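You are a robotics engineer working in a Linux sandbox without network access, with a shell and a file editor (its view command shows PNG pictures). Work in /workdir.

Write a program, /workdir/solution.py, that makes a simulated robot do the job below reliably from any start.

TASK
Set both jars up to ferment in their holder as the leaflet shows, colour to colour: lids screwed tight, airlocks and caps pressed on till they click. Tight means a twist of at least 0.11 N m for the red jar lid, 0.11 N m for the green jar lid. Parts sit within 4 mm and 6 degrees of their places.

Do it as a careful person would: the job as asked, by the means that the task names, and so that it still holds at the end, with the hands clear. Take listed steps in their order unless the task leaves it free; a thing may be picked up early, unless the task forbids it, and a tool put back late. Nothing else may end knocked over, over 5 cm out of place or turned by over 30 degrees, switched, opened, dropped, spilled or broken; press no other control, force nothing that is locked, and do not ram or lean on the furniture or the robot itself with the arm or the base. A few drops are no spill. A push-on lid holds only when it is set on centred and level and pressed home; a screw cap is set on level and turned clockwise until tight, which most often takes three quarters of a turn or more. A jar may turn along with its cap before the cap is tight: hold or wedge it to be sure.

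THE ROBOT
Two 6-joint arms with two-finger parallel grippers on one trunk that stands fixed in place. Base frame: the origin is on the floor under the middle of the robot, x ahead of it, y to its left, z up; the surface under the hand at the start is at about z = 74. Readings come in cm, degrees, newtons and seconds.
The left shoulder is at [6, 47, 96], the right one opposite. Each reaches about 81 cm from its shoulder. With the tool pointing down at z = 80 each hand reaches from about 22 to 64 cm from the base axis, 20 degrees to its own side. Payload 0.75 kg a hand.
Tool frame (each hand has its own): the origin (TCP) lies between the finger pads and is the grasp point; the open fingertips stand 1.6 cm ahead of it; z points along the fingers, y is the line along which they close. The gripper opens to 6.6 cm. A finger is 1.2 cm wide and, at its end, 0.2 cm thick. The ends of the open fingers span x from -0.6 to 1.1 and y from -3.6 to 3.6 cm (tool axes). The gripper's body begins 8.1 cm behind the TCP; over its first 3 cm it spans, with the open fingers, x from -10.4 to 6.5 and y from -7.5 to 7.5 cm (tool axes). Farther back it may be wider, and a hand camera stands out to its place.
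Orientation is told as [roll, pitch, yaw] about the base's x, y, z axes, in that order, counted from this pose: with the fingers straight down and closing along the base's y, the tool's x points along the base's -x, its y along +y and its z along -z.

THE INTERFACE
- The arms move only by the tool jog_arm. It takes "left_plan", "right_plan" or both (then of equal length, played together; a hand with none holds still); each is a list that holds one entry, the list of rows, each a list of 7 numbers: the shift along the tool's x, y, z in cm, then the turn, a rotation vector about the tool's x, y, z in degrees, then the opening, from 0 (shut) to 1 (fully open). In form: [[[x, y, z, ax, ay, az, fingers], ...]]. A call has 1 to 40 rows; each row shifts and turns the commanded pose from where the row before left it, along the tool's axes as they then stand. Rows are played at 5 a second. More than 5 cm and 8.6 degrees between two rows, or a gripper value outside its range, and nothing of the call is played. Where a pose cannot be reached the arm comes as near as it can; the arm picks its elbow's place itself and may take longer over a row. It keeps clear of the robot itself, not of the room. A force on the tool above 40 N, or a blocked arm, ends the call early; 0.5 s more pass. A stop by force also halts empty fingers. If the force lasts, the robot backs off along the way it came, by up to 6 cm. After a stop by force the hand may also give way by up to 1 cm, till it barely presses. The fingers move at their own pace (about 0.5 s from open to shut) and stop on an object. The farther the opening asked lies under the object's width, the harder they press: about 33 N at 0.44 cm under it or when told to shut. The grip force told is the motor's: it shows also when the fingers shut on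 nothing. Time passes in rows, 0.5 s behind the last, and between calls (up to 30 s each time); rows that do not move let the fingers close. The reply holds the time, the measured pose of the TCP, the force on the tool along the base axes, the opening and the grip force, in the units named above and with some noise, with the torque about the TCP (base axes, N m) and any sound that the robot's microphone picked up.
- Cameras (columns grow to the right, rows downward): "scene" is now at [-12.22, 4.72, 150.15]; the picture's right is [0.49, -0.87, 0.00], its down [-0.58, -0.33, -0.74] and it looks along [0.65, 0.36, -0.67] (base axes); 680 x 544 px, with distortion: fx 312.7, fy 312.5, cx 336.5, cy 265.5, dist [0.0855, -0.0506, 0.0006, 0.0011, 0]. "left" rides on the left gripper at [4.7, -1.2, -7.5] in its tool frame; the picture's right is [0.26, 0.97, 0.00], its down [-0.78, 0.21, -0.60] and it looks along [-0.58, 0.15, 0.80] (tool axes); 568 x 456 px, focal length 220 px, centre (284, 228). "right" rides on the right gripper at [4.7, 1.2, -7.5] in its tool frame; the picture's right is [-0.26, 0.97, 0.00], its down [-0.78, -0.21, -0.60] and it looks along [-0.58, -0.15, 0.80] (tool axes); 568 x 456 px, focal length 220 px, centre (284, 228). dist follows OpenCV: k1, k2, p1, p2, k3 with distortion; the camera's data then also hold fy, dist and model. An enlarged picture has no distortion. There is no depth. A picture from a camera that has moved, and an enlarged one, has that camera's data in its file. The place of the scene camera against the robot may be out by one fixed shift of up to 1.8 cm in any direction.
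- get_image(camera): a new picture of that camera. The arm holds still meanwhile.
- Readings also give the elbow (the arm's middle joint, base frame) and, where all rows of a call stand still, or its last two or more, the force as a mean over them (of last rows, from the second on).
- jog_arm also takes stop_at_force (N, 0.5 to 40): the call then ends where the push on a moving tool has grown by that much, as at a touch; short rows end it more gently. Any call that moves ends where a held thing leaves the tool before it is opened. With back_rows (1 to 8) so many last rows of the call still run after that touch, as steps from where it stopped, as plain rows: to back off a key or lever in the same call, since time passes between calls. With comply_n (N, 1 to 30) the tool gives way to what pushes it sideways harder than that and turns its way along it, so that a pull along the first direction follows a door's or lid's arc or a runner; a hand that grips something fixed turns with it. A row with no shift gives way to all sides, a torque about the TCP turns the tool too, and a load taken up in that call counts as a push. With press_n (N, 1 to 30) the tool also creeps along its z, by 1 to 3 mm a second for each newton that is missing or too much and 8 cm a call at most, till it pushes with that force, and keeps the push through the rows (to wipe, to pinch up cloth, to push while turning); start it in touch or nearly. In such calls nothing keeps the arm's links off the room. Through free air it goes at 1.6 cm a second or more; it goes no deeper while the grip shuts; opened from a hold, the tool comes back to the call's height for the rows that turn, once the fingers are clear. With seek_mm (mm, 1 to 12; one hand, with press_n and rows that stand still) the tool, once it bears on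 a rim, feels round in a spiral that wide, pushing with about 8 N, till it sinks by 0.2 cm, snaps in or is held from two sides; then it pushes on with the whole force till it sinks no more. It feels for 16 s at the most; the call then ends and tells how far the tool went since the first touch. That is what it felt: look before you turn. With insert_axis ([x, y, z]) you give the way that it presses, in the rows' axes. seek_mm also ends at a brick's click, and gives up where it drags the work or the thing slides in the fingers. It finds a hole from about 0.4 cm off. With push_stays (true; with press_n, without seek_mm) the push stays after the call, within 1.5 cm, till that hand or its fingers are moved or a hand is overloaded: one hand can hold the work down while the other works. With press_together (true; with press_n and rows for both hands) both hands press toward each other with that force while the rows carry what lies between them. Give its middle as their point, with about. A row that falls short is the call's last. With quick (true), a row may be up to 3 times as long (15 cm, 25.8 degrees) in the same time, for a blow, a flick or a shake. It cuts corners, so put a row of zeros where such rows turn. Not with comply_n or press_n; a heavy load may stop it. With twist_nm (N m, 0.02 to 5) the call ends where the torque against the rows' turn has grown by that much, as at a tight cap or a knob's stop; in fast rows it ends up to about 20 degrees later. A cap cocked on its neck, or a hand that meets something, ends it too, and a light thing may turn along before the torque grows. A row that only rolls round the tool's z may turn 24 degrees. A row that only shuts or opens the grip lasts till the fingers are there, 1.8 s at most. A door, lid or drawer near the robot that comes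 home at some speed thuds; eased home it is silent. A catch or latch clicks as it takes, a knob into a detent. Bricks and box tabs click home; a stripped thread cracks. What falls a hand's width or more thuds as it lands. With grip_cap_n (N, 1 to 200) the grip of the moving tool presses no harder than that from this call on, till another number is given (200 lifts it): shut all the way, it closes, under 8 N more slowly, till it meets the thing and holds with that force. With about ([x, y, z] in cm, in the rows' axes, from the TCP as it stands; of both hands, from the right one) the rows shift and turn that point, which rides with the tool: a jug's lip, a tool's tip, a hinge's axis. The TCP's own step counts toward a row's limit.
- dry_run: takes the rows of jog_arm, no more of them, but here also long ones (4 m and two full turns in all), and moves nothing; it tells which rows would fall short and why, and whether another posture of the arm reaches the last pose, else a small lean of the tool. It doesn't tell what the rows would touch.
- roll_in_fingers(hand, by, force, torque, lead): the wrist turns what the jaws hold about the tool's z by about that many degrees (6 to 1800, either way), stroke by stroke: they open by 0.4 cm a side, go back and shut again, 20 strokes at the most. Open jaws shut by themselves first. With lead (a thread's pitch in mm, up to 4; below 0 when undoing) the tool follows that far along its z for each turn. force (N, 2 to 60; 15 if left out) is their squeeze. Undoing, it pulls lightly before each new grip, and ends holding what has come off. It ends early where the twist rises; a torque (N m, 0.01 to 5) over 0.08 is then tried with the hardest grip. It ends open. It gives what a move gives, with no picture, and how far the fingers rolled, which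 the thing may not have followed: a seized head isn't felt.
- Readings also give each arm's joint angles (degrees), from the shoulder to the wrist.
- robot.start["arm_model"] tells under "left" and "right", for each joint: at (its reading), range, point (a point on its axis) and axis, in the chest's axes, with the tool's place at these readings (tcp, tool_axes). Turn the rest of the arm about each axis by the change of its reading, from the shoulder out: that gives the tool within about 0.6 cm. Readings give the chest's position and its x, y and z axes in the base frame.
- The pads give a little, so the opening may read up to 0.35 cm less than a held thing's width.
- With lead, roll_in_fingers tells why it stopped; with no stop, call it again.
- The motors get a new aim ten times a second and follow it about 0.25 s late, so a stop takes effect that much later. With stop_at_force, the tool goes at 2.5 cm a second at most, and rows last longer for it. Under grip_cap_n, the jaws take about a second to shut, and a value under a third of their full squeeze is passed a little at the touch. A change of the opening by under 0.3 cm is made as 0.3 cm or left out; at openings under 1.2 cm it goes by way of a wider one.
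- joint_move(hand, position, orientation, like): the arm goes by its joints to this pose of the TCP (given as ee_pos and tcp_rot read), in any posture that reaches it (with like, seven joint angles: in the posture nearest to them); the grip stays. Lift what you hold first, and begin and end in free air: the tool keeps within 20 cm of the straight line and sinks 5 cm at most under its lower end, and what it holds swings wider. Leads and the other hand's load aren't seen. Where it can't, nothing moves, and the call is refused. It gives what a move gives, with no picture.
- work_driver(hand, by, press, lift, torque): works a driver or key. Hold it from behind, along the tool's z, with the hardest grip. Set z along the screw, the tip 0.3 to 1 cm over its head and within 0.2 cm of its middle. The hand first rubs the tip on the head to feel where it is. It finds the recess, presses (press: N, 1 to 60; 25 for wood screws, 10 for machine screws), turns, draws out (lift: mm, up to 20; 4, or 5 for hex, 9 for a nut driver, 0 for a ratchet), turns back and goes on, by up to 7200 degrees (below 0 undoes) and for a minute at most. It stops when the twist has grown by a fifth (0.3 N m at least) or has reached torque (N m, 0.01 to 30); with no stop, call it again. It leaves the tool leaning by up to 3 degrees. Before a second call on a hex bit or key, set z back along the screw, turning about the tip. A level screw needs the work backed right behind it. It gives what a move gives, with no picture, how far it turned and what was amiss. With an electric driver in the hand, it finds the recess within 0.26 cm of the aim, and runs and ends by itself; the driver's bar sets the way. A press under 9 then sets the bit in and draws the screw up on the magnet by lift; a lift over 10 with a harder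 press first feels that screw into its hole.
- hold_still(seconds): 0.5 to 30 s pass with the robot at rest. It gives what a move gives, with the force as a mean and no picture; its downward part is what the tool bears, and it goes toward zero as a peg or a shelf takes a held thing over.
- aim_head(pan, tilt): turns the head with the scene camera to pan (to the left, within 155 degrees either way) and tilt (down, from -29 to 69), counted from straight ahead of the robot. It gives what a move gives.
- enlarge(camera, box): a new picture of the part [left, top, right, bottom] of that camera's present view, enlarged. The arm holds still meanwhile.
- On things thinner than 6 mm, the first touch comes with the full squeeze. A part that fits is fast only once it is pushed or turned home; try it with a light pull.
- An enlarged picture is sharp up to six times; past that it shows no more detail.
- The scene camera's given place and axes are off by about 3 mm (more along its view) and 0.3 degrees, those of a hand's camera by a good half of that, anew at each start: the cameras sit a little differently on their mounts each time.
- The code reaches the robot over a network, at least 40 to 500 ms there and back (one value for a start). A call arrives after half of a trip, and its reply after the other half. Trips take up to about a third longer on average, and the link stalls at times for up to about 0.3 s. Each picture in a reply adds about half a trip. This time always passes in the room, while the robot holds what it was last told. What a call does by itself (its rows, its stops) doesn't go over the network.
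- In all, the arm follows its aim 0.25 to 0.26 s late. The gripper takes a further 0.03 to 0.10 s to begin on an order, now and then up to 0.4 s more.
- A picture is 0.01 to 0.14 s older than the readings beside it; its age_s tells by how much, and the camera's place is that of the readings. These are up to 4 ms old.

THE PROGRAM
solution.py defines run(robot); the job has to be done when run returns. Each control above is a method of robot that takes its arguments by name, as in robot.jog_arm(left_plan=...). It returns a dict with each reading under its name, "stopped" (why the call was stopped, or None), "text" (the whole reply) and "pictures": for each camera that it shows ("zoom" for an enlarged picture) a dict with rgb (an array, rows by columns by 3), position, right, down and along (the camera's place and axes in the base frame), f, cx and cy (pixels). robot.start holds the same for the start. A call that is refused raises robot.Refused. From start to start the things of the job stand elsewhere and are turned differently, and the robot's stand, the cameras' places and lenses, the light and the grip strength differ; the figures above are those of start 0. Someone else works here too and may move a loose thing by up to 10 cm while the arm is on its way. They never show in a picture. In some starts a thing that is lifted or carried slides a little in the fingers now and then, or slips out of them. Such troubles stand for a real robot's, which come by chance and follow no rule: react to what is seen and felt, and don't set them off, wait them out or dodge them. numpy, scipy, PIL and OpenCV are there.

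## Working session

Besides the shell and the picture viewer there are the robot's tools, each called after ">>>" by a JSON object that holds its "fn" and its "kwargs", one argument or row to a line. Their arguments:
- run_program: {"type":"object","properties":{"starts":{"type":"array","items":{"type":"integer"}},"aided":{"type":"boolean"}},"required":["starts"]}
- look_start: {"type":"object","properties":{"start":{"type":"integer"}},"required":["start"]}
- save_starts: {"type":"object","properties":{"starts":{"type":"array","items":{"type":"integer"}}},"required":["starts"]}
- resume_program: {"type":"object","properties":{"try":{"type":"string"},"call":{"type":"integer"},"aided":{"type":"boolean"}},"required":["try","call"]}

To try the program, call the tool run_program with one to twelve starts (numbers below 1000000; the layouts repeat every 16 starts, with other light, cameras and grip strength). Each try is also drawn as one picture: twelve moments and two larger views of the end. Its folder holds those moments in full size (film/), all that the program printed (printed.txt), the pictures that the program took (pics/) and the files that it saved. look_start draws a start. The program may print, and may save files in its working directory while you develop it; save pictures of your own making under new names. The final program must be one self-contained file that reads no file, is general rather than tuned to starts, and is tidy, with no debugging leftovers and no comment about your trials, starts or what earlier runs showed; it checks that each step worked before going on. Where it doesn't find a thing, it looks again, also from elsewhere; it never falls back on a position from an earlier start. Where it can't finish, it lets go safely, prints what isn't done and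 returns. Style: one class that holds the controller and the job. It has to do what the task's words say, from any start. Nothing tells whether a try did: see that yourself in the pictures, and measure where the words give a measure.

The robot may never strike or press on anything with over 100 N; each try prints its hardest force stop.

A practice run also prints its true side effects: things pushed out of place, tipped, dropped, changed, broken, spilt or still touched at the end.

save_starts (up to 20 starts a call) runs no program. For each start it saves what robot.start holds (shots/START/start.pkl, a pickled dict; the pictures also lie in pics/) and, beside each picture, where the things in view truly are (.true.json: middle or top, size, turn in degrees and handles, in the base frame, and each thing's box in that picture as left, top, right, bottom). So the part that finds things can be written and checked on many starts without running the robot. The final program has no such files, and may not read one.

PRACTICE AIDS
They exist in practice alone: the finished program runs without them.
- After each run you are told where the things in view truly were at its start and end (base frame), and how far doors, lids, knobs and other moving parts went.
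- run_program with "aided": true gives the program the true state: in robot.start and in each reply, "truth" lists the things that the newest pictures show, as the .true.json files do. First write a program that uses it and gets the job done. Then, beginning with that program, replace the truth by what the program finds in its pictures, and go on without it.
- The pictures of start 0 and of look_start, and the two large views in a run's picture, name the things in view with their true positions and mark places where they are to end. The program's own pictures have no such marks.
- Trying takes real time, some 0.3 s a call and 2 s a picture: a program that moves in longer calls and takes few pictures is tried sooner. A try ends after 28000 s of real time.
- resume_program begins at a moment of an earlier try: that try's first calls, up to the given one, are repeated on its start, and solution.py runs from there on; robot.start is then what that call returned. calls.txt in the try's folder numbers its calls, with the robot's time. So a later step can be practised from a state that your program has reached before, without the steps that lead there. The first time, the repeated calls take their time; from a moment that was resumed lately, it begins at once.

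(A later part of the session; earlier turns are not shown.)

>>> {"fn": "run_program", "kwargs": {
  "starts": [16,24,25,26,27,28,29,30,31],
  "aided": true
}}

```text
start 16: the program ran to its end; ended at 12 s after 11 calls; force stops 0; side effects: none; picture: runs/020_start16/film.png
truly, at the start (base frame, cm): jar holder middle [44.5, 27.3, 75.5], turned -4.0 degrees; beet jar middle [51.8, 39.1, 79.7], turned -13.0 degrees; glass weight middle [32.9, 43.2, 75.4], turned 143.0 degrees; airlock float middle [38.7, 13.2, 75.6], turned 77.0 degrees; bean jar middle [56.4, 54.3, 79.7], turned 40.0 degrees; glass weight middle [40.5, 46.8, 75.4], turned 112.0 degrees; airlock float middle [49.3, 4.3, 75.6], turned -167.0 degrees; red jar lid middle [51.3, 11.2, 75.4], turned -27.0 degrees; red airlock middle [42.4, -5.7, 75.6], turned -78.0 degrees; red airlock cap middle [28.0, 31.7, 74.6], turned 139.0 degrees; green jar lid middle [46.5, 55.3, 75.4], turned 165.0 degrees; green airlock middle [26.2, 18.7, 75.6], turned 67.0 degrees; green airlock cap middle [30.4, 5.5, 74.6], turned 119.0 degrees; drying block middle [40.1, 2.3, 75.0], turned -71.0 degrees; hub nut middle [31.5, 68.0, 74.8], turned 0.0 degrees; square slider middle [41.0, 66.5, 75.5], turned -96.0 degrees
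truly, at the end (base frame, cm): jar holder middle [44.5, 27.3, 75.5], turned -4.0 degrees; beet jar middle [51.8, 39.1, 79.7], turned -13.0 degrees; glass weight middle [32.9, 43.2, 75.4], turned 143.0 degrees; airlock float middle [38.7, 13.2, 75.6], turned 77.0 degrees; bean jar middle [56.4, 54.3, 79.7], turned 40.0 degrees; glass weight middle [40.5, 46.8, 75.4], turned 112.0 degrees; airlock float middle [49.3, 4.3, 75.6], turned -167.0 degrees; red jar lid middle [51.3, 11.2, 75.4], turned -27.0 degrees; red airlock middle [42.4, -5.7, 75.6], turned -78.0 degrees; red airlock cap middle [28.0, 31.7, 74.6], turned 139.0 degrees; green jar lid middle [46.5, 55.3, 75.4], turned 165.0 degrees; green airlock middle [26.2, 18.7, 75.6], turned 67.0 degrees; green airlock cap middle [30.4, 5.5, 74.6], turned 119.0 degrees; hub nut middle [31.5, 68.0, 74.8], turned 0.0 degrees; square slider middle [41.0, 66.5, 75.5], turned -96.0 degrees; lock peg middle [31.5, 76.0, 76.1], turned -90.0 degrees
[125.88 134.73] [535.28 405.63]

start 24: the program ran to its end; ended at 15 s after 9 calls; force stops 0; side effects: none; picture: runs/020_start24/film.png
truly, at the start (base frame, cm): jar holder middle [52.7, 12.7, 75.5], turned 102.0 degrees; beet jar middle [57.0, 29.9, 79.7], turned 93.0 degrees; glass weight middle [46.6, 35.7, 75.4], turned 86.0 degrees; airlock float middle [55.9, -25.4, 75.6], turned -110.0 degrees; bean jar middle [38.8, 10.7, 79.7], turned -105.0 degrees; glass weight middle [47.9, 43.0, 75.4], turned -51.0 degrees; airlock float middle [37.0, -22.8, 75.6], turned 109.0 degrees; red jar lid middle [39.1, 21.9, 75.4], turned 134.0 degrees; red airlock middle [58.5, -3.3, 75.6], turned -18.0 degrees; red airlock cap middle [44.5, -3.3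, 74.6], turned -63.0 degrees; green jar lid middle [34.7, 34.8, 75.4], turned -51.0 degrees; green airlock middle [40.1, -17.5, 75.6], turned -2.0 degrees; green airlock cap middle [36.7, -4.4, 74.6], turned 10.0 degrees; drying block middle [58.0, -12.5, 75.0], turned -90.0 degrees
truly, at the end (base frame, cm): jar holder middle [52.7, 12.7, 75.5], turned 102.0 degrees; beet jar middle [57.0, 29.9, 79.7], turned 93.0 degrees; glass weight middle [46.6, 35.7, 75.4], turned 86.0 degrees; airlock float middle [55.9, -25.4, 75.6], turned -110.0 degrees; bean jar middle [38.8, 10.7, 79.7], turned -105.0 degrees; glass weight middle [47.9, 43.0, 75.4], turned -51.0 degrees; airlock float middle [37.0, -22.8, 75.6], turned 109.0 degrees; red jar lid middle [39.1, 21.9, 75.4], turned 134.0 degrees; red airlock middle [58.5, -3.3, 75.6], turned -18.0 degrees; red airlock cap middle [44.5, -3.3, 74.6], turned -63.0 degrees; green jar lid middle [34.7, 34.8, 75.4], turned -51.0 degrees; green airlock middle [40.1, -17.5, 75.6], turned -2.0 degrees; green airlock cap middle [36.7, -4.4, 74.6], turned 10.0 degrees; lock peg middle [36.5, 61.0, 76.1], turned -90.0 degrees; hub nut middle [36.5, 53.0, 74.8], turned 0.0 degrees; square slider middle [46.0, 51.5, 75.5], turned -96.0 degrees
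[147.22 163.11] [524.47 415.3 ]

start 25: the program ran to its end; ended at 10 s after 9 calls; force stops 0; side effects: none; picture: runs/020_start25/film.png
truly, at the start (base frame, cm): jar holder middle [58.4, 13.6, 75.5], turned -1.0 degrees; beet jar middle [42.0, 22.9, 79.7], turned 91.0 degrees; glass weight middle [43.4, -3.7, 75.4], turned 10.0 degrees; airlock float middle [55.7, -23.3, 75.6], turned -86.0 degrees; bean jar middle [60.2, 36.1, 79.7], turned 138.0 degrees; glass weight middle [49.9, 32.5, 75.4], turned -154.0 degrees; airlock float middle [39.4, -14.1, 75.6], turned 87.0 degrees; red jar lid middle [56.0, 24.2, 75.4], turned -103.0 degrees; red airlock middle [64.0, -3.1, 75.6], turned -24.0 degrees; red airlock cap middle [49.0, -10.5, 74.6], turned 43.0 degrees; green jar lid middle [39.7, 34.5, 75.4], turned 151.0 degrees; green airlock middle [49.8, -22.7, 75.6], turned 76.0 degrees; green airlock cap middle [40.8, -25.4, 74.6], turned 159.0 degrees; drying block middle [63.0, -17.5, 75.0], turned -90.0 degrees
truly, at the end (base frame, cm): jar holder middle [58.4, 13.6, 75.5], turned -1.0 degrees; beet jar middle [42.0, 22.9, 79.7], turned 91.0 degrees; glass weight middle [43.4, -3.7, 75.4], turned 10.0 degrees; airlock float middle [55.7, -23.3, 75.6], turned -86.0 degrees; bean jar middle [60.2, 36.1, 79.7], turned 138.0 degrees; glass weight middle [49.9, 32.5, 75.4], turned -154.0 degrees; airlock float middle [39.4, -14.1, 75.6], turned 87.0 degrees; red jar lid middle [56.0, 24.2, 75.4], turned -103.0 degrees; red airlock middle [64.0, -3.1, 75.6], turned -24.0 degrees; red airlock cap middle [49.0, -10.5, 74.6], turned 43.0 degrees; green jar lid middle [39.7, 34.5, 75.4], turned 151.0 degrees; green airlock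 middle [49.8, -22.7, 75.6], turned 76.0 degrees; green airlock cap middle [40.8, -25.4, 74.6], turned 159.0 degrees; lock peg middle [41.5, 56.0, 76.1], turned -90.0 degrees; hub nut middle [41.5, 48.0, 74.8], turned 0.0 degrees; pop lid middle [42.0, 67.5, 75.5], turned 0.0 degrees
[147.03 123.53] [514.68 371.29]

start 26: the program ran to its end; ended at 11 s after 11 calls; force stops 0; side effects: none; picture: runs/020_start26/film.png
truly, at the start (base frame, cm): jar holder middle [44.1, 8.1, 75.5], turned -98.0 degrees; beet jar middle [37.0, 38.3, 79.7], turned -177.0 degrees; glass weight middle [29.4, 24.4, 75.4], turned 85.0 degrees; airlock float middle [29.9, 2.4, 75.6], turned -82.0 degrees; bean jar middle [59.5, 40.1, 79.7], turned -156.0 degrees; glass weight middle [25.9, 42.7, 75.4], turned -22.0 degrees; airlock float middle [33.7, -13.4, 75.6], turned 140.0 degrees; red jar lid middle [48.3, 26.9, 75.4], turned 146.0 degrees; red airlock middle [54.2, -14.5, 75.6], turned 165.0 degrees; red airlock cap middle [25.4, -14.7, 74.6], turned 122.0 degrees; green jar lid middle [30.0, 14.4, 75.4], turned 90.0 degrees; green airlock middle [47.0, -21.1, 75.6], turned 139.0 degrees; green airlock cap middle [63.4, -16.8, 74.6], turned 94.0 degrees; drying block middle [48.0, -12.5, 75.0], turned -90.0 degrees; leaflet middle [65.9, 10.0, 87.3], turned -90.0 degrees
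truly, at the end (base frame, cm): jar holder middle [44.1, 8.1, 75.5], turned -98.0 degrees; beet jar middle [37.0, 38.3, 79.7], turned -177.0 degrees; glass weight middle [29.4, 24.4, 75.4], turned 85.0 degrees; airlock float middle [29.9, 2.4, 75.6], turned -82.0 degrees; bean jar middle [59.5, 40.1, 79.7], turned -156.0 degrees; glass weight middle [25.9, 42.7, 75.4], turned -22.0 degrees; airlock float middle [33.7, -13.4, 75.6], turned 140.0 degrees; red jar lid middle [48.3, 26.9, 75.4], turned 146.0 degrees; red airlock middle [54.2, -14.5, 75.6], turned 165.0 degrees; red airlock cap middle [25.4, -14.7, 74.6], turned 122.0 degrees; green jar lid middle [30.0, 14.4, 75.4], turned 90.0 degrees; green airlock middle [47.0, -21.1, 75.6], turned 139.0 degrees; green airlock cap middle [63.4, -16.8, 74.6], turned 94.0 degrees; lock peg middle [26.5, 61.0, 76.1], turned -90.0 degrees; hub nut middle [26.5, 53.0, 74.8], turned 0.0 degrees; square slider middle [36.0, 51.5, 75.5], turned -96.0 degrees
[ 67.44 189.56] [471.95 381.65]

start 27: the program ran to its end; ended at 15 s after 11 calls; force stops 0; side effects: none; picture: runs/020_start27/film.png
truly, at the start (base frame, cm): jar holder middle [47.5, 12.0, 75.5], turned -104.0 degrees; beet jar middle [53.7, 29.6, 79.7], turned 94.0 degrees; glass weight middle [29.0, 23.4, 75.4], turned 6.0 degrees; airlock float middle [40.0, -4.3, 75.6], turned -55.0 degrees; bean jar middle [42.5, 32.6, 79.7], turned -171.0 degrees; glass weight middle [33.5, 31.3, 75.4], turned -103.0 degrees; airlock float middle [33.2, 0.5, 75.6], turned 159.0 degrees; red jar lid middle [67.1, 35.7, 75.4], turned -138.0 degrees; red airlock middle [39.5, -18.2, 75.6], turned 40.0 degrees; red airlock cap middle [27.9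, 7.2, 74.6], turned -6.0 degrees; green jar lid middle [38.3, 41.6, 75.4], turned -119.0 degrees; green airlock middle [61.9, -21.7, 75.7], turned 90.0 degrees; green airlock cap middle [32.8, -6.1, 74.6], turned 82.0 degrees; drying block middle [53.5, -11.5, 75.0], turned -86.0 degrees
truly, at the end (base frame, cm): jar holder middle [47.5, 12.0, 75.5], turned -104.0 degrees; beet jar middle [53.7, 29.6, 79.7], turned 94.0 degrees; glass weight middle [29.0, 23.4, 75.4], turned 6.0 degrees; airlock float middle [40.0, -4.3, 75.6], turned -55.0 degrees; bean jar middle [42.5, 32.6, 79.7], turned -171.0 degrees; glass weight middle [33.5, 31.3, 75.4], turned -103.0 degrees; airlock float middle [33.2, 0.5, 75.6], turned 159.0 degrees; red jar lid middle [67.1, 35.7, 75.4], turned -138.0 degrees; red airlock middle [39.5, -18.2, 75.6], turned 40.0 degrees; red airlock cap middle [27.9, 7.2, 74.6], turned -6.0 degrees; green jar lid middle [38.3, 41.6, 75.4], turned -119.0 degrees; green airlock middle [61.9, -21.7, 75.7], turned 90.0 degrees; green airlock cap middle [32.8, -6.1, 74.6], turned 82.0 degrees; lock peg middle [31.5, 61.0, 76.1], turned -90.0 degrees; hub nut middle [31.5, 53.0, 74.8], turned 0.0 degrees; square slider middle [41.0, 51.5, 75.5], turned -96.0 degrees
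[76.92 76.4 ] [461.67 279.26]

start 28: the program ran to its end; ended at 10 s after 11 calls; force stops 0; side effects: none; picture: runs/020_start28/film.png
truly, at the start (base frame, cm): jar holder middle [45.2, 9.3, 75.5], turned -75.0 degrees; beet jar middle [44.5, 30.5, 79.7], turned 102.0 degrees; glass weight middle [36.7, 42.1, 75.4], turned 115.0 degrees; airlock float middle [30.3, -16.0, 75.6], turned -61.0 degrees; bean jar middle [53.8, 26.7, 79.7], turned -104.0 degrees; glass weight middle [33.9, 31.3, 75.4], turned -9.0 degrees; airlock float middle [34.8, -12.5, 75.6], turned 142.0 degrees; red jar lid middle [31.8, 4.9, 75.4], turned -27.0 degrees; red airlock middle [35.7, -6.2, 75.6], turned 12.0 degrees; red airlock cap middle [63.7, -17.6, 74.6], turned 83.0 degrees; green jar lid middle [31.3, 14.9, 75.4], turned 143.0 degrees; green airlock middle [41.4, -18.8, 75.6], turned -58.0 degrees; green airlock cap middle [56.7, 2.3, 74.6], turned -95.0 degrees; drying block middle [53.0, -12.5, 75.0], turned -90.0 degrees; leaflet middle [72.2, 16.4, 87.3], turned -86.0 degrees
truly, at the end (base frame, cm): jar holder middle [45.2, 9.3, 75.5], turned -75.0 degrees; beet jar middle [44.5, 30.5, 79.7], turned 102.0 degrees; glass weight middle [36.7, 42.1, 75.4], turned 115.0 degrees; airlock float middle [30.3, -16.0, 75.6], turned -61.0 degrees; bean jar middle [53.8, 26.7, 79.7], turned -104.0 degrees; glass weight middle [33.9, 31.3, 75.4], turned -9.0 degrees; airlock float middle [34.8, -12.5, 75.6], turned 142.0 degrees; red jar lid middle [31.8, 4.9, 75.4], turned -27.0 degrees; red airlock middle [35.7, -6.2, 75.6], turned 12.0 degrees; red airlock cap middle [63.7, -17.6, 74.6], turned 83.0 degrees; green jar lid middle [31.3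, 14.9, 75.4], turned 143.0 degrees; green airlock middle [41.4, -18.8, 75.6], turned -58.0 degrees; green airlock cap middle [56.7, 2.3, 74.6], turned -95.0 degrees; lock peg middle [31.5, 61.0, 76.1], turned -90.0 degrees; hub nut middle [31.5, 53.0, 74.8], turned 0.0 degrees; square slider middle [41.0, 51.5, 75.5], turned -96.0 degrees
[101.15  74.02] [502.25 320.85]

start 29: the program ran to its end; ended at 12 s after 11 calls; force stops 0; side effects: none; picture: runs/020_start29/film.png
truly, at the start (base frame, cm): jar holder middle [51.1, 7.7, 75.5], turned -87.0 degrees; beet jar middle [59.5, 27.9, 79.7], turned -83.0 degrees; glass weight middle [48.7, 26.1, 75.4], turned -82.0 degrees; airlock float middle [63.5, 18.0, 75.6], turned -171.0 degrees; bean jar middle [62.9, 41.5, 79.7], turned 157.0 degrees; glass weight middle [33.9, 40.0, 75.4], turned -34.0 degrees; airlock float middle [38.5, 0.3, 75.6], turned 106.0 degrees; red jar lid middle [36.7, 24.0, 75.4], turned 59.0 degrees; red airlock middle [49.5, -9.1, 75.6], turned 70.0 degrees; red airlock cap middle [38.6, -9.3, 74.6], turned -180.0 degrees; green jar lid middle [49.1, 38.8, 75.4], turned 23.0 degrees; green airlock middle [51.8, -24.4, 75.6], turned -54.0 degrees; green airlock cap middle [37.6, -19.1, 74.6], turned 143.0 degrees; drying block middle [58.0, -12.5, 75.0], turned -90.0 degrees
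truly, at the end (base frame, cm): jar holder middle [51.1, 7.7, 75.5], turned -87.0 degrees; beet jar middle [59.5, 27.9, 79.7], turned -83.0 degrees; glass weight middle [48.7, 26.1, 75.4], turned -82.0 degrees; airlock float middle [63.5, 18.0, 75.6], turned -171.0 degrees; bean jar middle [62.9, 41.5, 79.7], turned 157.0 degrees; glass weight middle [33.9, 40.0, 75.4], turned -34.0 degrees; airlock float middle [38.5, 0.3, 75.6], turned 106.0 degrees; red jar lid middle [36.7, 24.0, 75.4], turned 59.0 degrees; red airlock middle [49.5, -9.1, 75.6], turned 70.0 degrees; red airlock cap middle [38.6, -9.3, 74.6], turned -180.0 degrees; green jar lid middle [49.1, 38.8, 75.4], turned 23.0 degrees; green airlock middle [51.8, -24.4, 75.6], turned -54.0 degrees; green airlock cap middle [37.6, -19.1, 74.6], turned 143.0 degrees; lock peg middle [36.5, 61.0, 76.1], turned -90.0 degrees; hub nut middle [36.5, 53.0, 74.8], turned 0.0 degrees; square slider middle [46.0, 51.5, 75.5], turned -96.0 degrees
[138.73 170.34] [518.9  415.46]

start 30: the program ran to its end; ended at 11 s after 11 calls; force stops 0; side effects: none; picture: runs/020_start30/film.png
truly, at the start (base frame, cm): jar holder middle [46.3, 9.6, 75.5], turned -84.0 degrees; beet jar middle [46.2, 35.2, 79.7], turned -55.0 degrees; glass weight middle [29.8, 2.4, 75.4], turned -62.0 degrees; airlock float middle [34.6, -17.1, 75.6], turned -18.0 degrees; bean jar middle [64.6, 40.5, 79.7], turned 22.0 degrees; glass weight middle [36.3, 32.2, 75.4], turned 82.0 degrees; airlock float middle [32.0, -6.2, 75.6], turned 125.0 degrees; red jar lid middle [30.2, 43.7, 75.4], turned -103.0 degrees; red airlock middle [50.6, -22.1, 75.6], turned 119.0 degrees; red airlock cap middle [31.2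, -11.8, 74.6], turned -173.0 degrees; green jar lid middle [43.7, 26.2, 75.4], turned 179.0 degrees; green airlock middle [42.4, -7.9, 75.6], turned 166.0 degrees; green airlock cap middle [31.7, 16.8, 74.6], turned -156.0 degrees; drying block middle [53.0, -12.5, 75.0], turned -90.0 degrees; leaflet middle [71.7, 12.6, 87.3], turned -84.0 degrees
truly, at the end (base frame, cm): jar holder middle [46.3, 9.6, 75.5], turned -84.0 degrees; beet jar middle [46.2, 35.2, 79.7], turned -55.0 degrees; glass weight middle [29.8, 2.4, 75.4], turned -62.0 degrees; airlock float middle [34.6, -17.1, 75.6], turned -18.0 degrees; bean jar middle [64.6, 40.5, 79.7], turned 22.0 degrees; glass weight middle [36.3, 32.2, 75.4], turned 82.0 degrees; airlock float middle [32.0, -6.2, 75.6], turned 125.0 degrees; red jar lid middle [30.2, 43.7, 75.4], turned -103.0 degrees; red airlock middle [50.6, -22.1, 75.6], turned 119.0 degrees; red airlock cap middle [31.2, -11.8, 74.6], turned -173.0 degrees; green jar lid middle [43.7, 26.2, 75.4], turned 179.0 degrees; green airlock middle [42.4, -7.9, 75.6], turned 166.0 degrees; green airlock cap middle [31.7, 16.8, 74.6], turned -156.0 degrees; lock peg middle [31.5, 61.0, 76.1], turned -90.0 degrees; hub nut middle [31.5, 53.0, 74.8], turned 0.0 degrees; square slider middle [41.0, 51.5, 75.5], turned -96.0 degrees
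[120.73 211.98] [520.9  457.79]

start 31: the program ran to its end; ended at 13 s after 14 calls; force stops 0; side effects: none; picture: runs/020_start31/film.png
truly, at the start (base frame, cm): jar holder middle [51.7, 10.9, 75.5], turned 148.0 degrees; beet jar middle [50.9, 32.0, 79.7], turned -123.0 degrees; glass weight middle [33.3, 45.1, 75.4], turned -51.0 degrees; airlock float middle [38.8, -14.9, 75.6], turned -52.0 degrees; bean jar middle [74.7, 43.2, 79.7], turned 153.0 degrees; glass weight middle [58.6, 41.0, 75.4], turned -120.0 degrees; airlock float middle [38.8, -9.1, 75.6], turned -129.0 degrees; red jar lid middle [37.3, 31.9, 75.4], turned 11.0 degrees; red airlock middle [62.5, 29.7, 75.6], turned 92.0 degrees; red airlock cap middle [34.2, 10.3, 74.6], turned 154.0 degrees; green jar lid middle [41.1, 47.3, 75.4], turned 7.0 degrees; green airlock middle [48.1, -7.1, 75.6], turned -62.0 degrees; green airlock cap middle [46.6, -16.9, 74.6], turned 90.0 degrees; drying block middle [58.0, -7.5, 75.0], turned -90.0 degrees
truly, at the end (base frame, cm): jar holder middle [51.7, 10.9, 75.5], turned 148.0 degrees; beet jar middle [50.9, 32.0, 79.7], turned -123.0 degrees; glass weight middle [33.3, 45.1, 75.4], turned -51.0 degrees; airlock float middle [38.8, -14.9, 75.6], turned -52.0 degrees; bean jar middle [74.7, 43.2, 79.7], turned 153.0 degrees; glass weight middle [58.6, 41.0, 75.4], turned -120.0 degrees; airlock float middle [38.8, -9.1, 75.6], turned -129.0 degrees; red jar lid middle [37.3, 31.9, 75.4], turned 11.0 degrees; red airlock middle [62.5, 29.7, 75.6], turned 92.0 degrees; red airlock cap middle [34.2, 10.3, 74.6], turned 154.0 degrees; green jar lid middle [41.1, 47.3, 75.4], turned 7.0 degrees; green airlock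 middle [48.1, -7.1, 75.6], turned -62.0 degrees; green airlock cap middle [46.6, -16.9, 74.6], turned 90.0 degrees; hub nut middle [36.5, 58.0, 74.8], turned 0.0 degrees; lock peg middle [36.5, 66.0, 76.1], turned -90.0 degrees; square slider middle [46.0, 56.5, 75.5], turned -96.0 degrees
[170.78 196.58] [572.27 503.4 ]
```

```bash
cd /workdir; ls dev runs | head -120
```

```text
dev:
cal1.py
cal2.py
cal3.pkl
cal3.py
cal4.py
cal5.py
e1.py
e10.py
e2.py
e3.py
e4.py
e5.py
e6.py
e7.py
e8.py
e9.py
fit0.py
lib0.py
lib1.py
lib2.py
m1.py
mk.sh
p2.py
sh.py
stiff.py
util.py

runs:
002_start1
003_start0
004_start0
005_start0
005_start1
006_start0
007_start13
007_start2
007_start3
007_start8
008_start0
009_start0
010_start0
011_start0
012_start0
013_start0
014_start0
015_start0
016_start0
017_start0
018_start0
019_start16
019_start17
019_start18
019_start19
019_start20
019_start21
019_start22
019_start23
020_start16
020_start24
020_start25
020_start26
020_start27
020_start28
020_start29
020_start30
020_start31
```

```bash
cd /workdir; cat dev/lib0.py dev/lib1.py dev/lib2.py dev/e10.py dev/mk.sh
```

```text
import numpy as np, cv2, pickle
from scipy.spatial.transform import Rotation as Rot
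np.set_printoptions(precision=2,suppress=True,linewidth=200)
R0=np.diag([-1.,1,-1])
SH={'left':np.array([6,47,96.]),'right':np.array([6,-47,96.])}
def rv(v): return Rot.from_rotvec(np.radians(v)).as_matrix()
def vr(R): return np.degrees(Rot.from_matrix(R).as_rotvec())
def toolR(az,tilt,roll=0):
    return rv([0,0,az])@rv([0,-tilt,0])@R0@rv([0,0,roll])
def azim(h,p):
    d=np.array(p)-SH[h]; return np.degrees(np.arctan2(d[1],d[0]))
class B:
    def __init__(s,robot):
        s.r=robot; s.last=robot.start; s.open={'left':1.,'right':1.}; s.log=[]
    def take(s,r,tag=''):
        if 'left_ee_pos' in r: s.last=r
        return r
    def pose(s,h):
        return np.array(s.last[h+'_ee_pos']),Rot.from_euler('xyz',s.last[h+'_tcp_rot'],degrees=True).as_matrix()@R0
    def rows(s,p0,Ra,p1,Rb,g,step=3,turn=7):
        w=vr(Ra.T@Rb); n=int(max(1,np.ceil(np.linalg.norm(p1-p0)/step),np.ceil(np.linalg.norm(w)/turn)))
        out=[];R=Ra
        for i in range(n):
            out.append([*map(float,R.T@(p1-p0)/n),*map(float,w/n),float(g)]); R=R@rv(w/n)
        return out
    def jog(s,h,rows,**k):
        for i in range(0,len(rows),40):
            r=s.take(s.r.jog_arm(**{h+'_plan':[rows[i:i+40]]},**k))
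            if r['stopped']: print('STOP',r['stopped']); break
        return r
    def go(s,h,p,R=None,step=3,turn=7,**k):
        p0,Ra=s.pose(h)
        return s.jog(h,s.rows(p0,Ra,np.array(p,float),Ra if R is None else R,s.open[h],step,turn),**k)
    def grip(s,h,g,n=3,**k):
        s.open[h]=g
        return s.jog(h,[[0,0,0,0,0,0,g]]*n,**k)
    def show(s,h,tag=''):
        p,R=s.pose(h);l=s.last
        print(tag,'t',l['time_s'],'p',p,'rot',l[h+'_tcp_rot'],'F',l[h+'_ft_force'],'T',l[h+'_torque'],'op',l[h+'_opening'],l[h+'_finger_force'],'q',l[h+'_joint angles'])
    def pic(s,cam,tag='',box=None):
        r=s.take(s.r.get_image(camera=cam) if box is None else s.r.enlarge(camera=cam,box=box))
        d={k:v for k,v in s.last.items() if k not in('pictures','arm_model')}
        p=dict(list(r['pictures'].values())[0]); d['pic']=p; d['cam']=cam; d['tag']=tag; d['truth']=r.get('truth'); s.log.append(d)
        return r
    def save(s):
        pickle.dump(s.log,open('log.pkl','wb'))
L1=np.hypot(30,6); L2=30.; L3=20.; A0=np.degrees(np.arctan2(30,6))
def fk(q,h):
    # q: az, j2, j4, j5, j6, j7 (az = azimuth of the arm's plane)
    e=A0-q[1]; f=e-(q[2]-(90-A0))
    Rz=rv([0,0,q[0]])
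    el=SH[h]+Rz@rv([0,-e,0])@[L1,0,0]
    Rf=Rz@rv([0,-f,0]); w=el+Rf@[L2,0,0]
    R5=Rf@rv([-q[3],0,0]); R6=R5@rv([0,q[4],0]); R7=R6@rv([-q[5],0,0])
    R=R7@rv([0,-90,0])@R0
    p=w+R[:,2]*L3
    ax=[np.array([0,0,1.]),Rz[:,1],Rz[:,1],-Rf[:,0],R5[:,1],-R6[:,0]]
    pt=[SH[h],SH[h],el,w,w,w]
    J=np.array([np.r_[np.cross(a,p-o)*np.pi/180,a] for a,o in zip(ax,pt)]).T
    return p,R,J,el
def ik(p,R,h):
    w=p-R[:,2]*L3-SH[h]; az=np.degrees(np.arctan2(w[1],w[0])); r=np.hypot(w[0],w[1]); d=np.hypot(r,w[2])
    c=(d*d-L1*L1-L2*L2)/(2*L1*L2)
    if c>1: return None
    b=np.arccos(c); e=np.degrees(np.arctan2(w[2],r)+np.arctan2(L2*np.sin(b),L1+L2*c)); b=np.degrees(b)
    Rf=rv([0,0,az])@rv([0,-(e-b),0])
    a=Rot.from_matrix(Rf.T@R@R0.T@rv([0,90,0])).as_euler('XYX',degrees=True)
    return np.array([az,A0-e,b+90-A0,-a[0],a[1],-a[2]])
def qread(d,h):
    q=np.array(d[h+'_joint angles'])[[0,1,3,4,5,6]]
    if h=='left': q[0]=-q[0]
    return q

class C(B):
    def __init__(s,robot):
        super().__init__(robot); s.cmd={h:s.pose(h) for h in SH}
    def q(s,h): return ik(*s.pose(h),h)
    def qc(s,h): return ik(*s.cmd[h],h)
    def to(s,h,p,R=None,step=3,turn=7,**k):
        p0,Ra=s.cmd[h]; R=Ra if R is None else R; p=np.array(p,float)
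        s.cmd[h]=(p,R)
        return s.jog(h,s.rows(p0,Ra,p,R,s.open[h],step,turn),**k)
    def jm(s,h,p,R):
        e=Rot.from_matrix(R@R0).as_euler('xyz',degrees=True)
        r=s.take(s.r.joint_move(hand=h,position=[*map(float,p)],orientation=[*map(float,e)])); s.cmd[h]=(np.array(p,float),R); return r
    def rec(s,h,tag):
        d={k:v for k,v in s.last.items() if k not in('pictures','arm_model')}; d['tag']=tag; d['cmd']=s.cmd[h]; d['h']=h; s.log.append(d)
def proj(c,P):
    P=np.atleast_2d(P)-c['position']; z=P@c['along']; x=P@c['right']/z; y=P@c['down']/z
    if c.get('dist') is not None:
        k1,k2,p1,p2,k3=c['dist']; r2=x*x+y*y; g=1+k1*r2+k2*r2*r2+k3*r2**3
        x,y=x*g+2*p1*x*y+p2*(r2+2*x*x), y*g+p1*(r2+2*y*y)+2*p2*x*y
    return np.c_[c['f']*x+c['cx'],c.get('fy',c['f'])*y+c['cy']]
CAM={'left':np.array([4.7,-1.2,-7.5]),'right':np.array([4.7,1.2,-7.5])}
CAX={'left':np.array([[.26,.97,0],[-.78,.21,-.6],[-.58,.15,.8]]),'right':np.array([[-.26,.97,0],[-.78,-.21,-.6],[-.58,-.15,.8]])}
def handcam(h,p,R):
    A=CAX[h]@R.T
    return dict(position=p+R@CAM[h],right=A[0],down=A[1],along=A[2],f=220.2,cx=284,cy=228)
def zbox(c,P,size,W=568,H=456):
    u=proj(c,P)[0]; d=(np.array(P)-c['position'])@c['along']; a=max(size/2/d*c['f'],H/12); b=a*W/H
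    a=min(a,H/2);b=min(b,W/2)
    u=np.clip(u,[b,a],[W-b,H-a])
    return [int(round(x)) for x in (u[0]-b,u[1]-a,u[0]+b,u[1]+a)]
class M(B):
    def __init__(s,robot):
        super().__init__(robot)
        s.aim={h:s.q(h) for h in SH}; s.want={h:s.q(h) for h in SH}; s.way={h:np.ones(6) for h in SH}
        s.extra={h:np.zeros((2,6)) for h in SH}; s.off={h:np.zeros(6) for h in SH}
    def q(s,h): return ik(*s.pose(h),h)
    def lag(s,h,q,way):
        p,R,J,el=fk(q,h); w=p-20*R[:,2]
        r=lambda x:np.dot((x-SH[h])[:2],[np.cos(np.radians(q[0])),np.sin(np.radians(q[0]))])
        tau=.0981*(.8*r(el)/2+.9*(r(el)+r(w))/2+.75*r(w+8*R[:,2]))
        plus=np.array([-.14,.085*tau-.37,-.1,-.08,-.1,-.08]); minus=np.array([.14,.285*tau+.52,.78,.08,.2,.08])
        return np.where(way>0,plus+s.extra[h][0],minus+s.extra[h][1])
    def send(s,h,Q,step=4,turn=8,**k):
        rows=[]; p0,Ra=fk(s.aim[h],h)[:2]
        for q in Q:
            p1,Rb=fk(q,h)[:2]; rows+=s.rows(p0,Ra,p1,Rb,s.open[h],step,turn); p0,Ra=p1,Rb
        s.aim[h]=np.array(Q[-1]); return s.jog(h,rows,**k)
    def glide(s,h,Q,learn=True,rest=0,**k):
        out=[]; prev=s.q(h); q0=prev; way=s.way[h]
        for q in Q:
            d=q-prev; way=np.where(abs(d)>.06,np.sign(d),way); prev=np.where(abs(d)>.06,q,prev)
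            out.append(q-s.lag(h,q,way))
        s.way[h]=way; s.want[h]=Q[-1]; r=s.send(h,out+out[-1:]*rest,**k); q=s.q(h); e=q-Q[-1]
        if learn:
            m=(q-q0)*way>.08
            s.extra[h][0]+=np.where(m&(way>0),e,0)*learn; s.extra[h][1]+=np.where(m&(way<0),e,0)*learn
        return e
    def line(s,h,p,R=None,step=1.5,turn=4,**k):
        p0,Ra=fk(s.want[h],h)[:2]; R=Ra if R is None else R; p=np.array(p,float); w=vr(Ra.T@R)
        n=int(max(1,np.ceil(np.linalg.norm(p-p0)/step),np.ceil(np.linalg.norm(w)/turn)))
        Q=[ik(p0+(p-p0)*t,Ra@rv(w*t),h) for t in np.arange(1,n+1)/n]
        s.glide(h,Q,**k); a,b=s.pose(h); return np.r_[a-p,vr(b@R.T)]
KJ=np.array([43,265,227,10.4,37,10.4])*np.pi/180
class X(M):
    def tr(s,name,near=None):
        T=[t for t in s.last['truth'] if t['name']==name]
        if near is not None: T.sort(key=lambda t:np.linalg.norm(np.array(t['centre'][:2])-near[:2]))
        return T[0] if T else None
    def st(s,h,tag,*names):
        l=s.last; print(tag,'t',l['time_s'],s.pose(h)[0],'F',l.get(h+'_mean force',l[h+'_ft_force']),'T',l[h+'_torque'],'op',l[h+'_opening'],l[h+'_finger_force'],[(t['centre'],t['yaw'],t['tilt']) for t in [s.tr(n,s.pose(h)[0]) for n in names] if t],s.odd())
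    def odd(s):
        return [x for x in s.last['text'].split('\n') if not x.startswith(('time','left','right','chest','head','truth')) and x.strip()]
    def at(s,h): return fk(s.want[h],h)[:2]
    def by(s,h,d,**k):
        return s.line(h,s.at(h)[0]+d,**k)
    def jump(s,h,p,R):
        q0=s.want[h]; q1=ik(np.array(p,float),R,h); assert q1 is not None; n=int(abs(q1-q0).max()/4)+1
        return s.glide(h,[q0+(q1-q0)*t for t in np.arange(1,n+1)/n])
    def pick(s,h,p,R,op=1,up=8,**k):
        p=np.array(p,float); s.open[h]=op; s.jump(h,[p[0],p[1],100],R); s.line(h,p+[0,0,7],R);  s.line(h,p+[0,0,2]); s.line(h,p+[0,0,.8],learn=.5); s.line(h,p,learn=.5)
        s.grip(h,0,n=1,**k); s.st(h,'shut'); s.by(h,[0,0,up])
    def servo(s,h,name,xy,n=3):
        for i in range(n):
            c=np.array(s.tr(name,s.pose(h)[0])['centre']); d=np.r_[xy-c[:2],0]; print(' servo',d)
            if np.hypot(*d[:2])<.07: break
            s.by(h,d+[0,0,1],learn=False); s.by(h,[0,0,-1],learn=.4)
    def push(s,h,F,T=(0,0,0),Q=None,rest=2,**k):
        out=[]
        for q in Q or [s.want[h]]:
            J=fk(q,h)[2]; out.append(q-s.lag(h,q,np.array([1,1,1,1,1,1]))*[0,1,0,0,0,0]+(J[:3].T@np.array(F)*.573+J[3:].T@np.array(T))/KJ)
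        s.want[h]=q
        return s.send(h,out+out[-1:]*rest,**k)
    def sync(s,h,p=None,R=None):
        if p is None: p,R=s.pose(h)
        e=Rot.from_matrix(R@R0).as_euler('xyz',degrees=True)
        s.take(s.r.joint_move(hand=h,position=[*map(float,p)],orientation=[*map(float,e)])); s.aim[h]=s.want[h]=ik(np.array(p,float),R,h)
def run(robot):
    b=X(robot)
    for h,p in(('left',[28,52,110]),('right',[28,-48,110])):
        b.by(h,[-3,0,4],step=3); b.jump(h,p,toolR(azim(h,p),0))
    b.pic('scene','scene'); c=b.log[-1]['pic']
    u=proj(c,[(x,y,z) for x in(19,50,82) for y in(-32,15,64) for z in(74,)]+[(78,60,87),(78,20,87)]); lo=np.maximum(u.min(0),0); hi=np.minimum(u.max(0),[680,544]); print(lo,hi)
    w,hh=200,160; nx=int(np.ceil((hi[0]-lo[0]-20)/(w-20))); ny=int(np.ceil((hi[1]-lo[1]-20)/(hh-20)))
    for x in np.linspace(lo[0],hi[0]-w,nx):
        for y in np.linspace(lo[1],hi[1]-hh,ny):
            b.pic('scene','tile',[int(x),int(y),int(x)+w,int(y)+hh])
    b.log[0]['start']={k:v for k,v in robot.start.items() if k!='pictures'}
    b.save()
#!/bin/bash
cd /workdir; cat dev/lib0.py dev/lib1.py "$@" > solution.py
```

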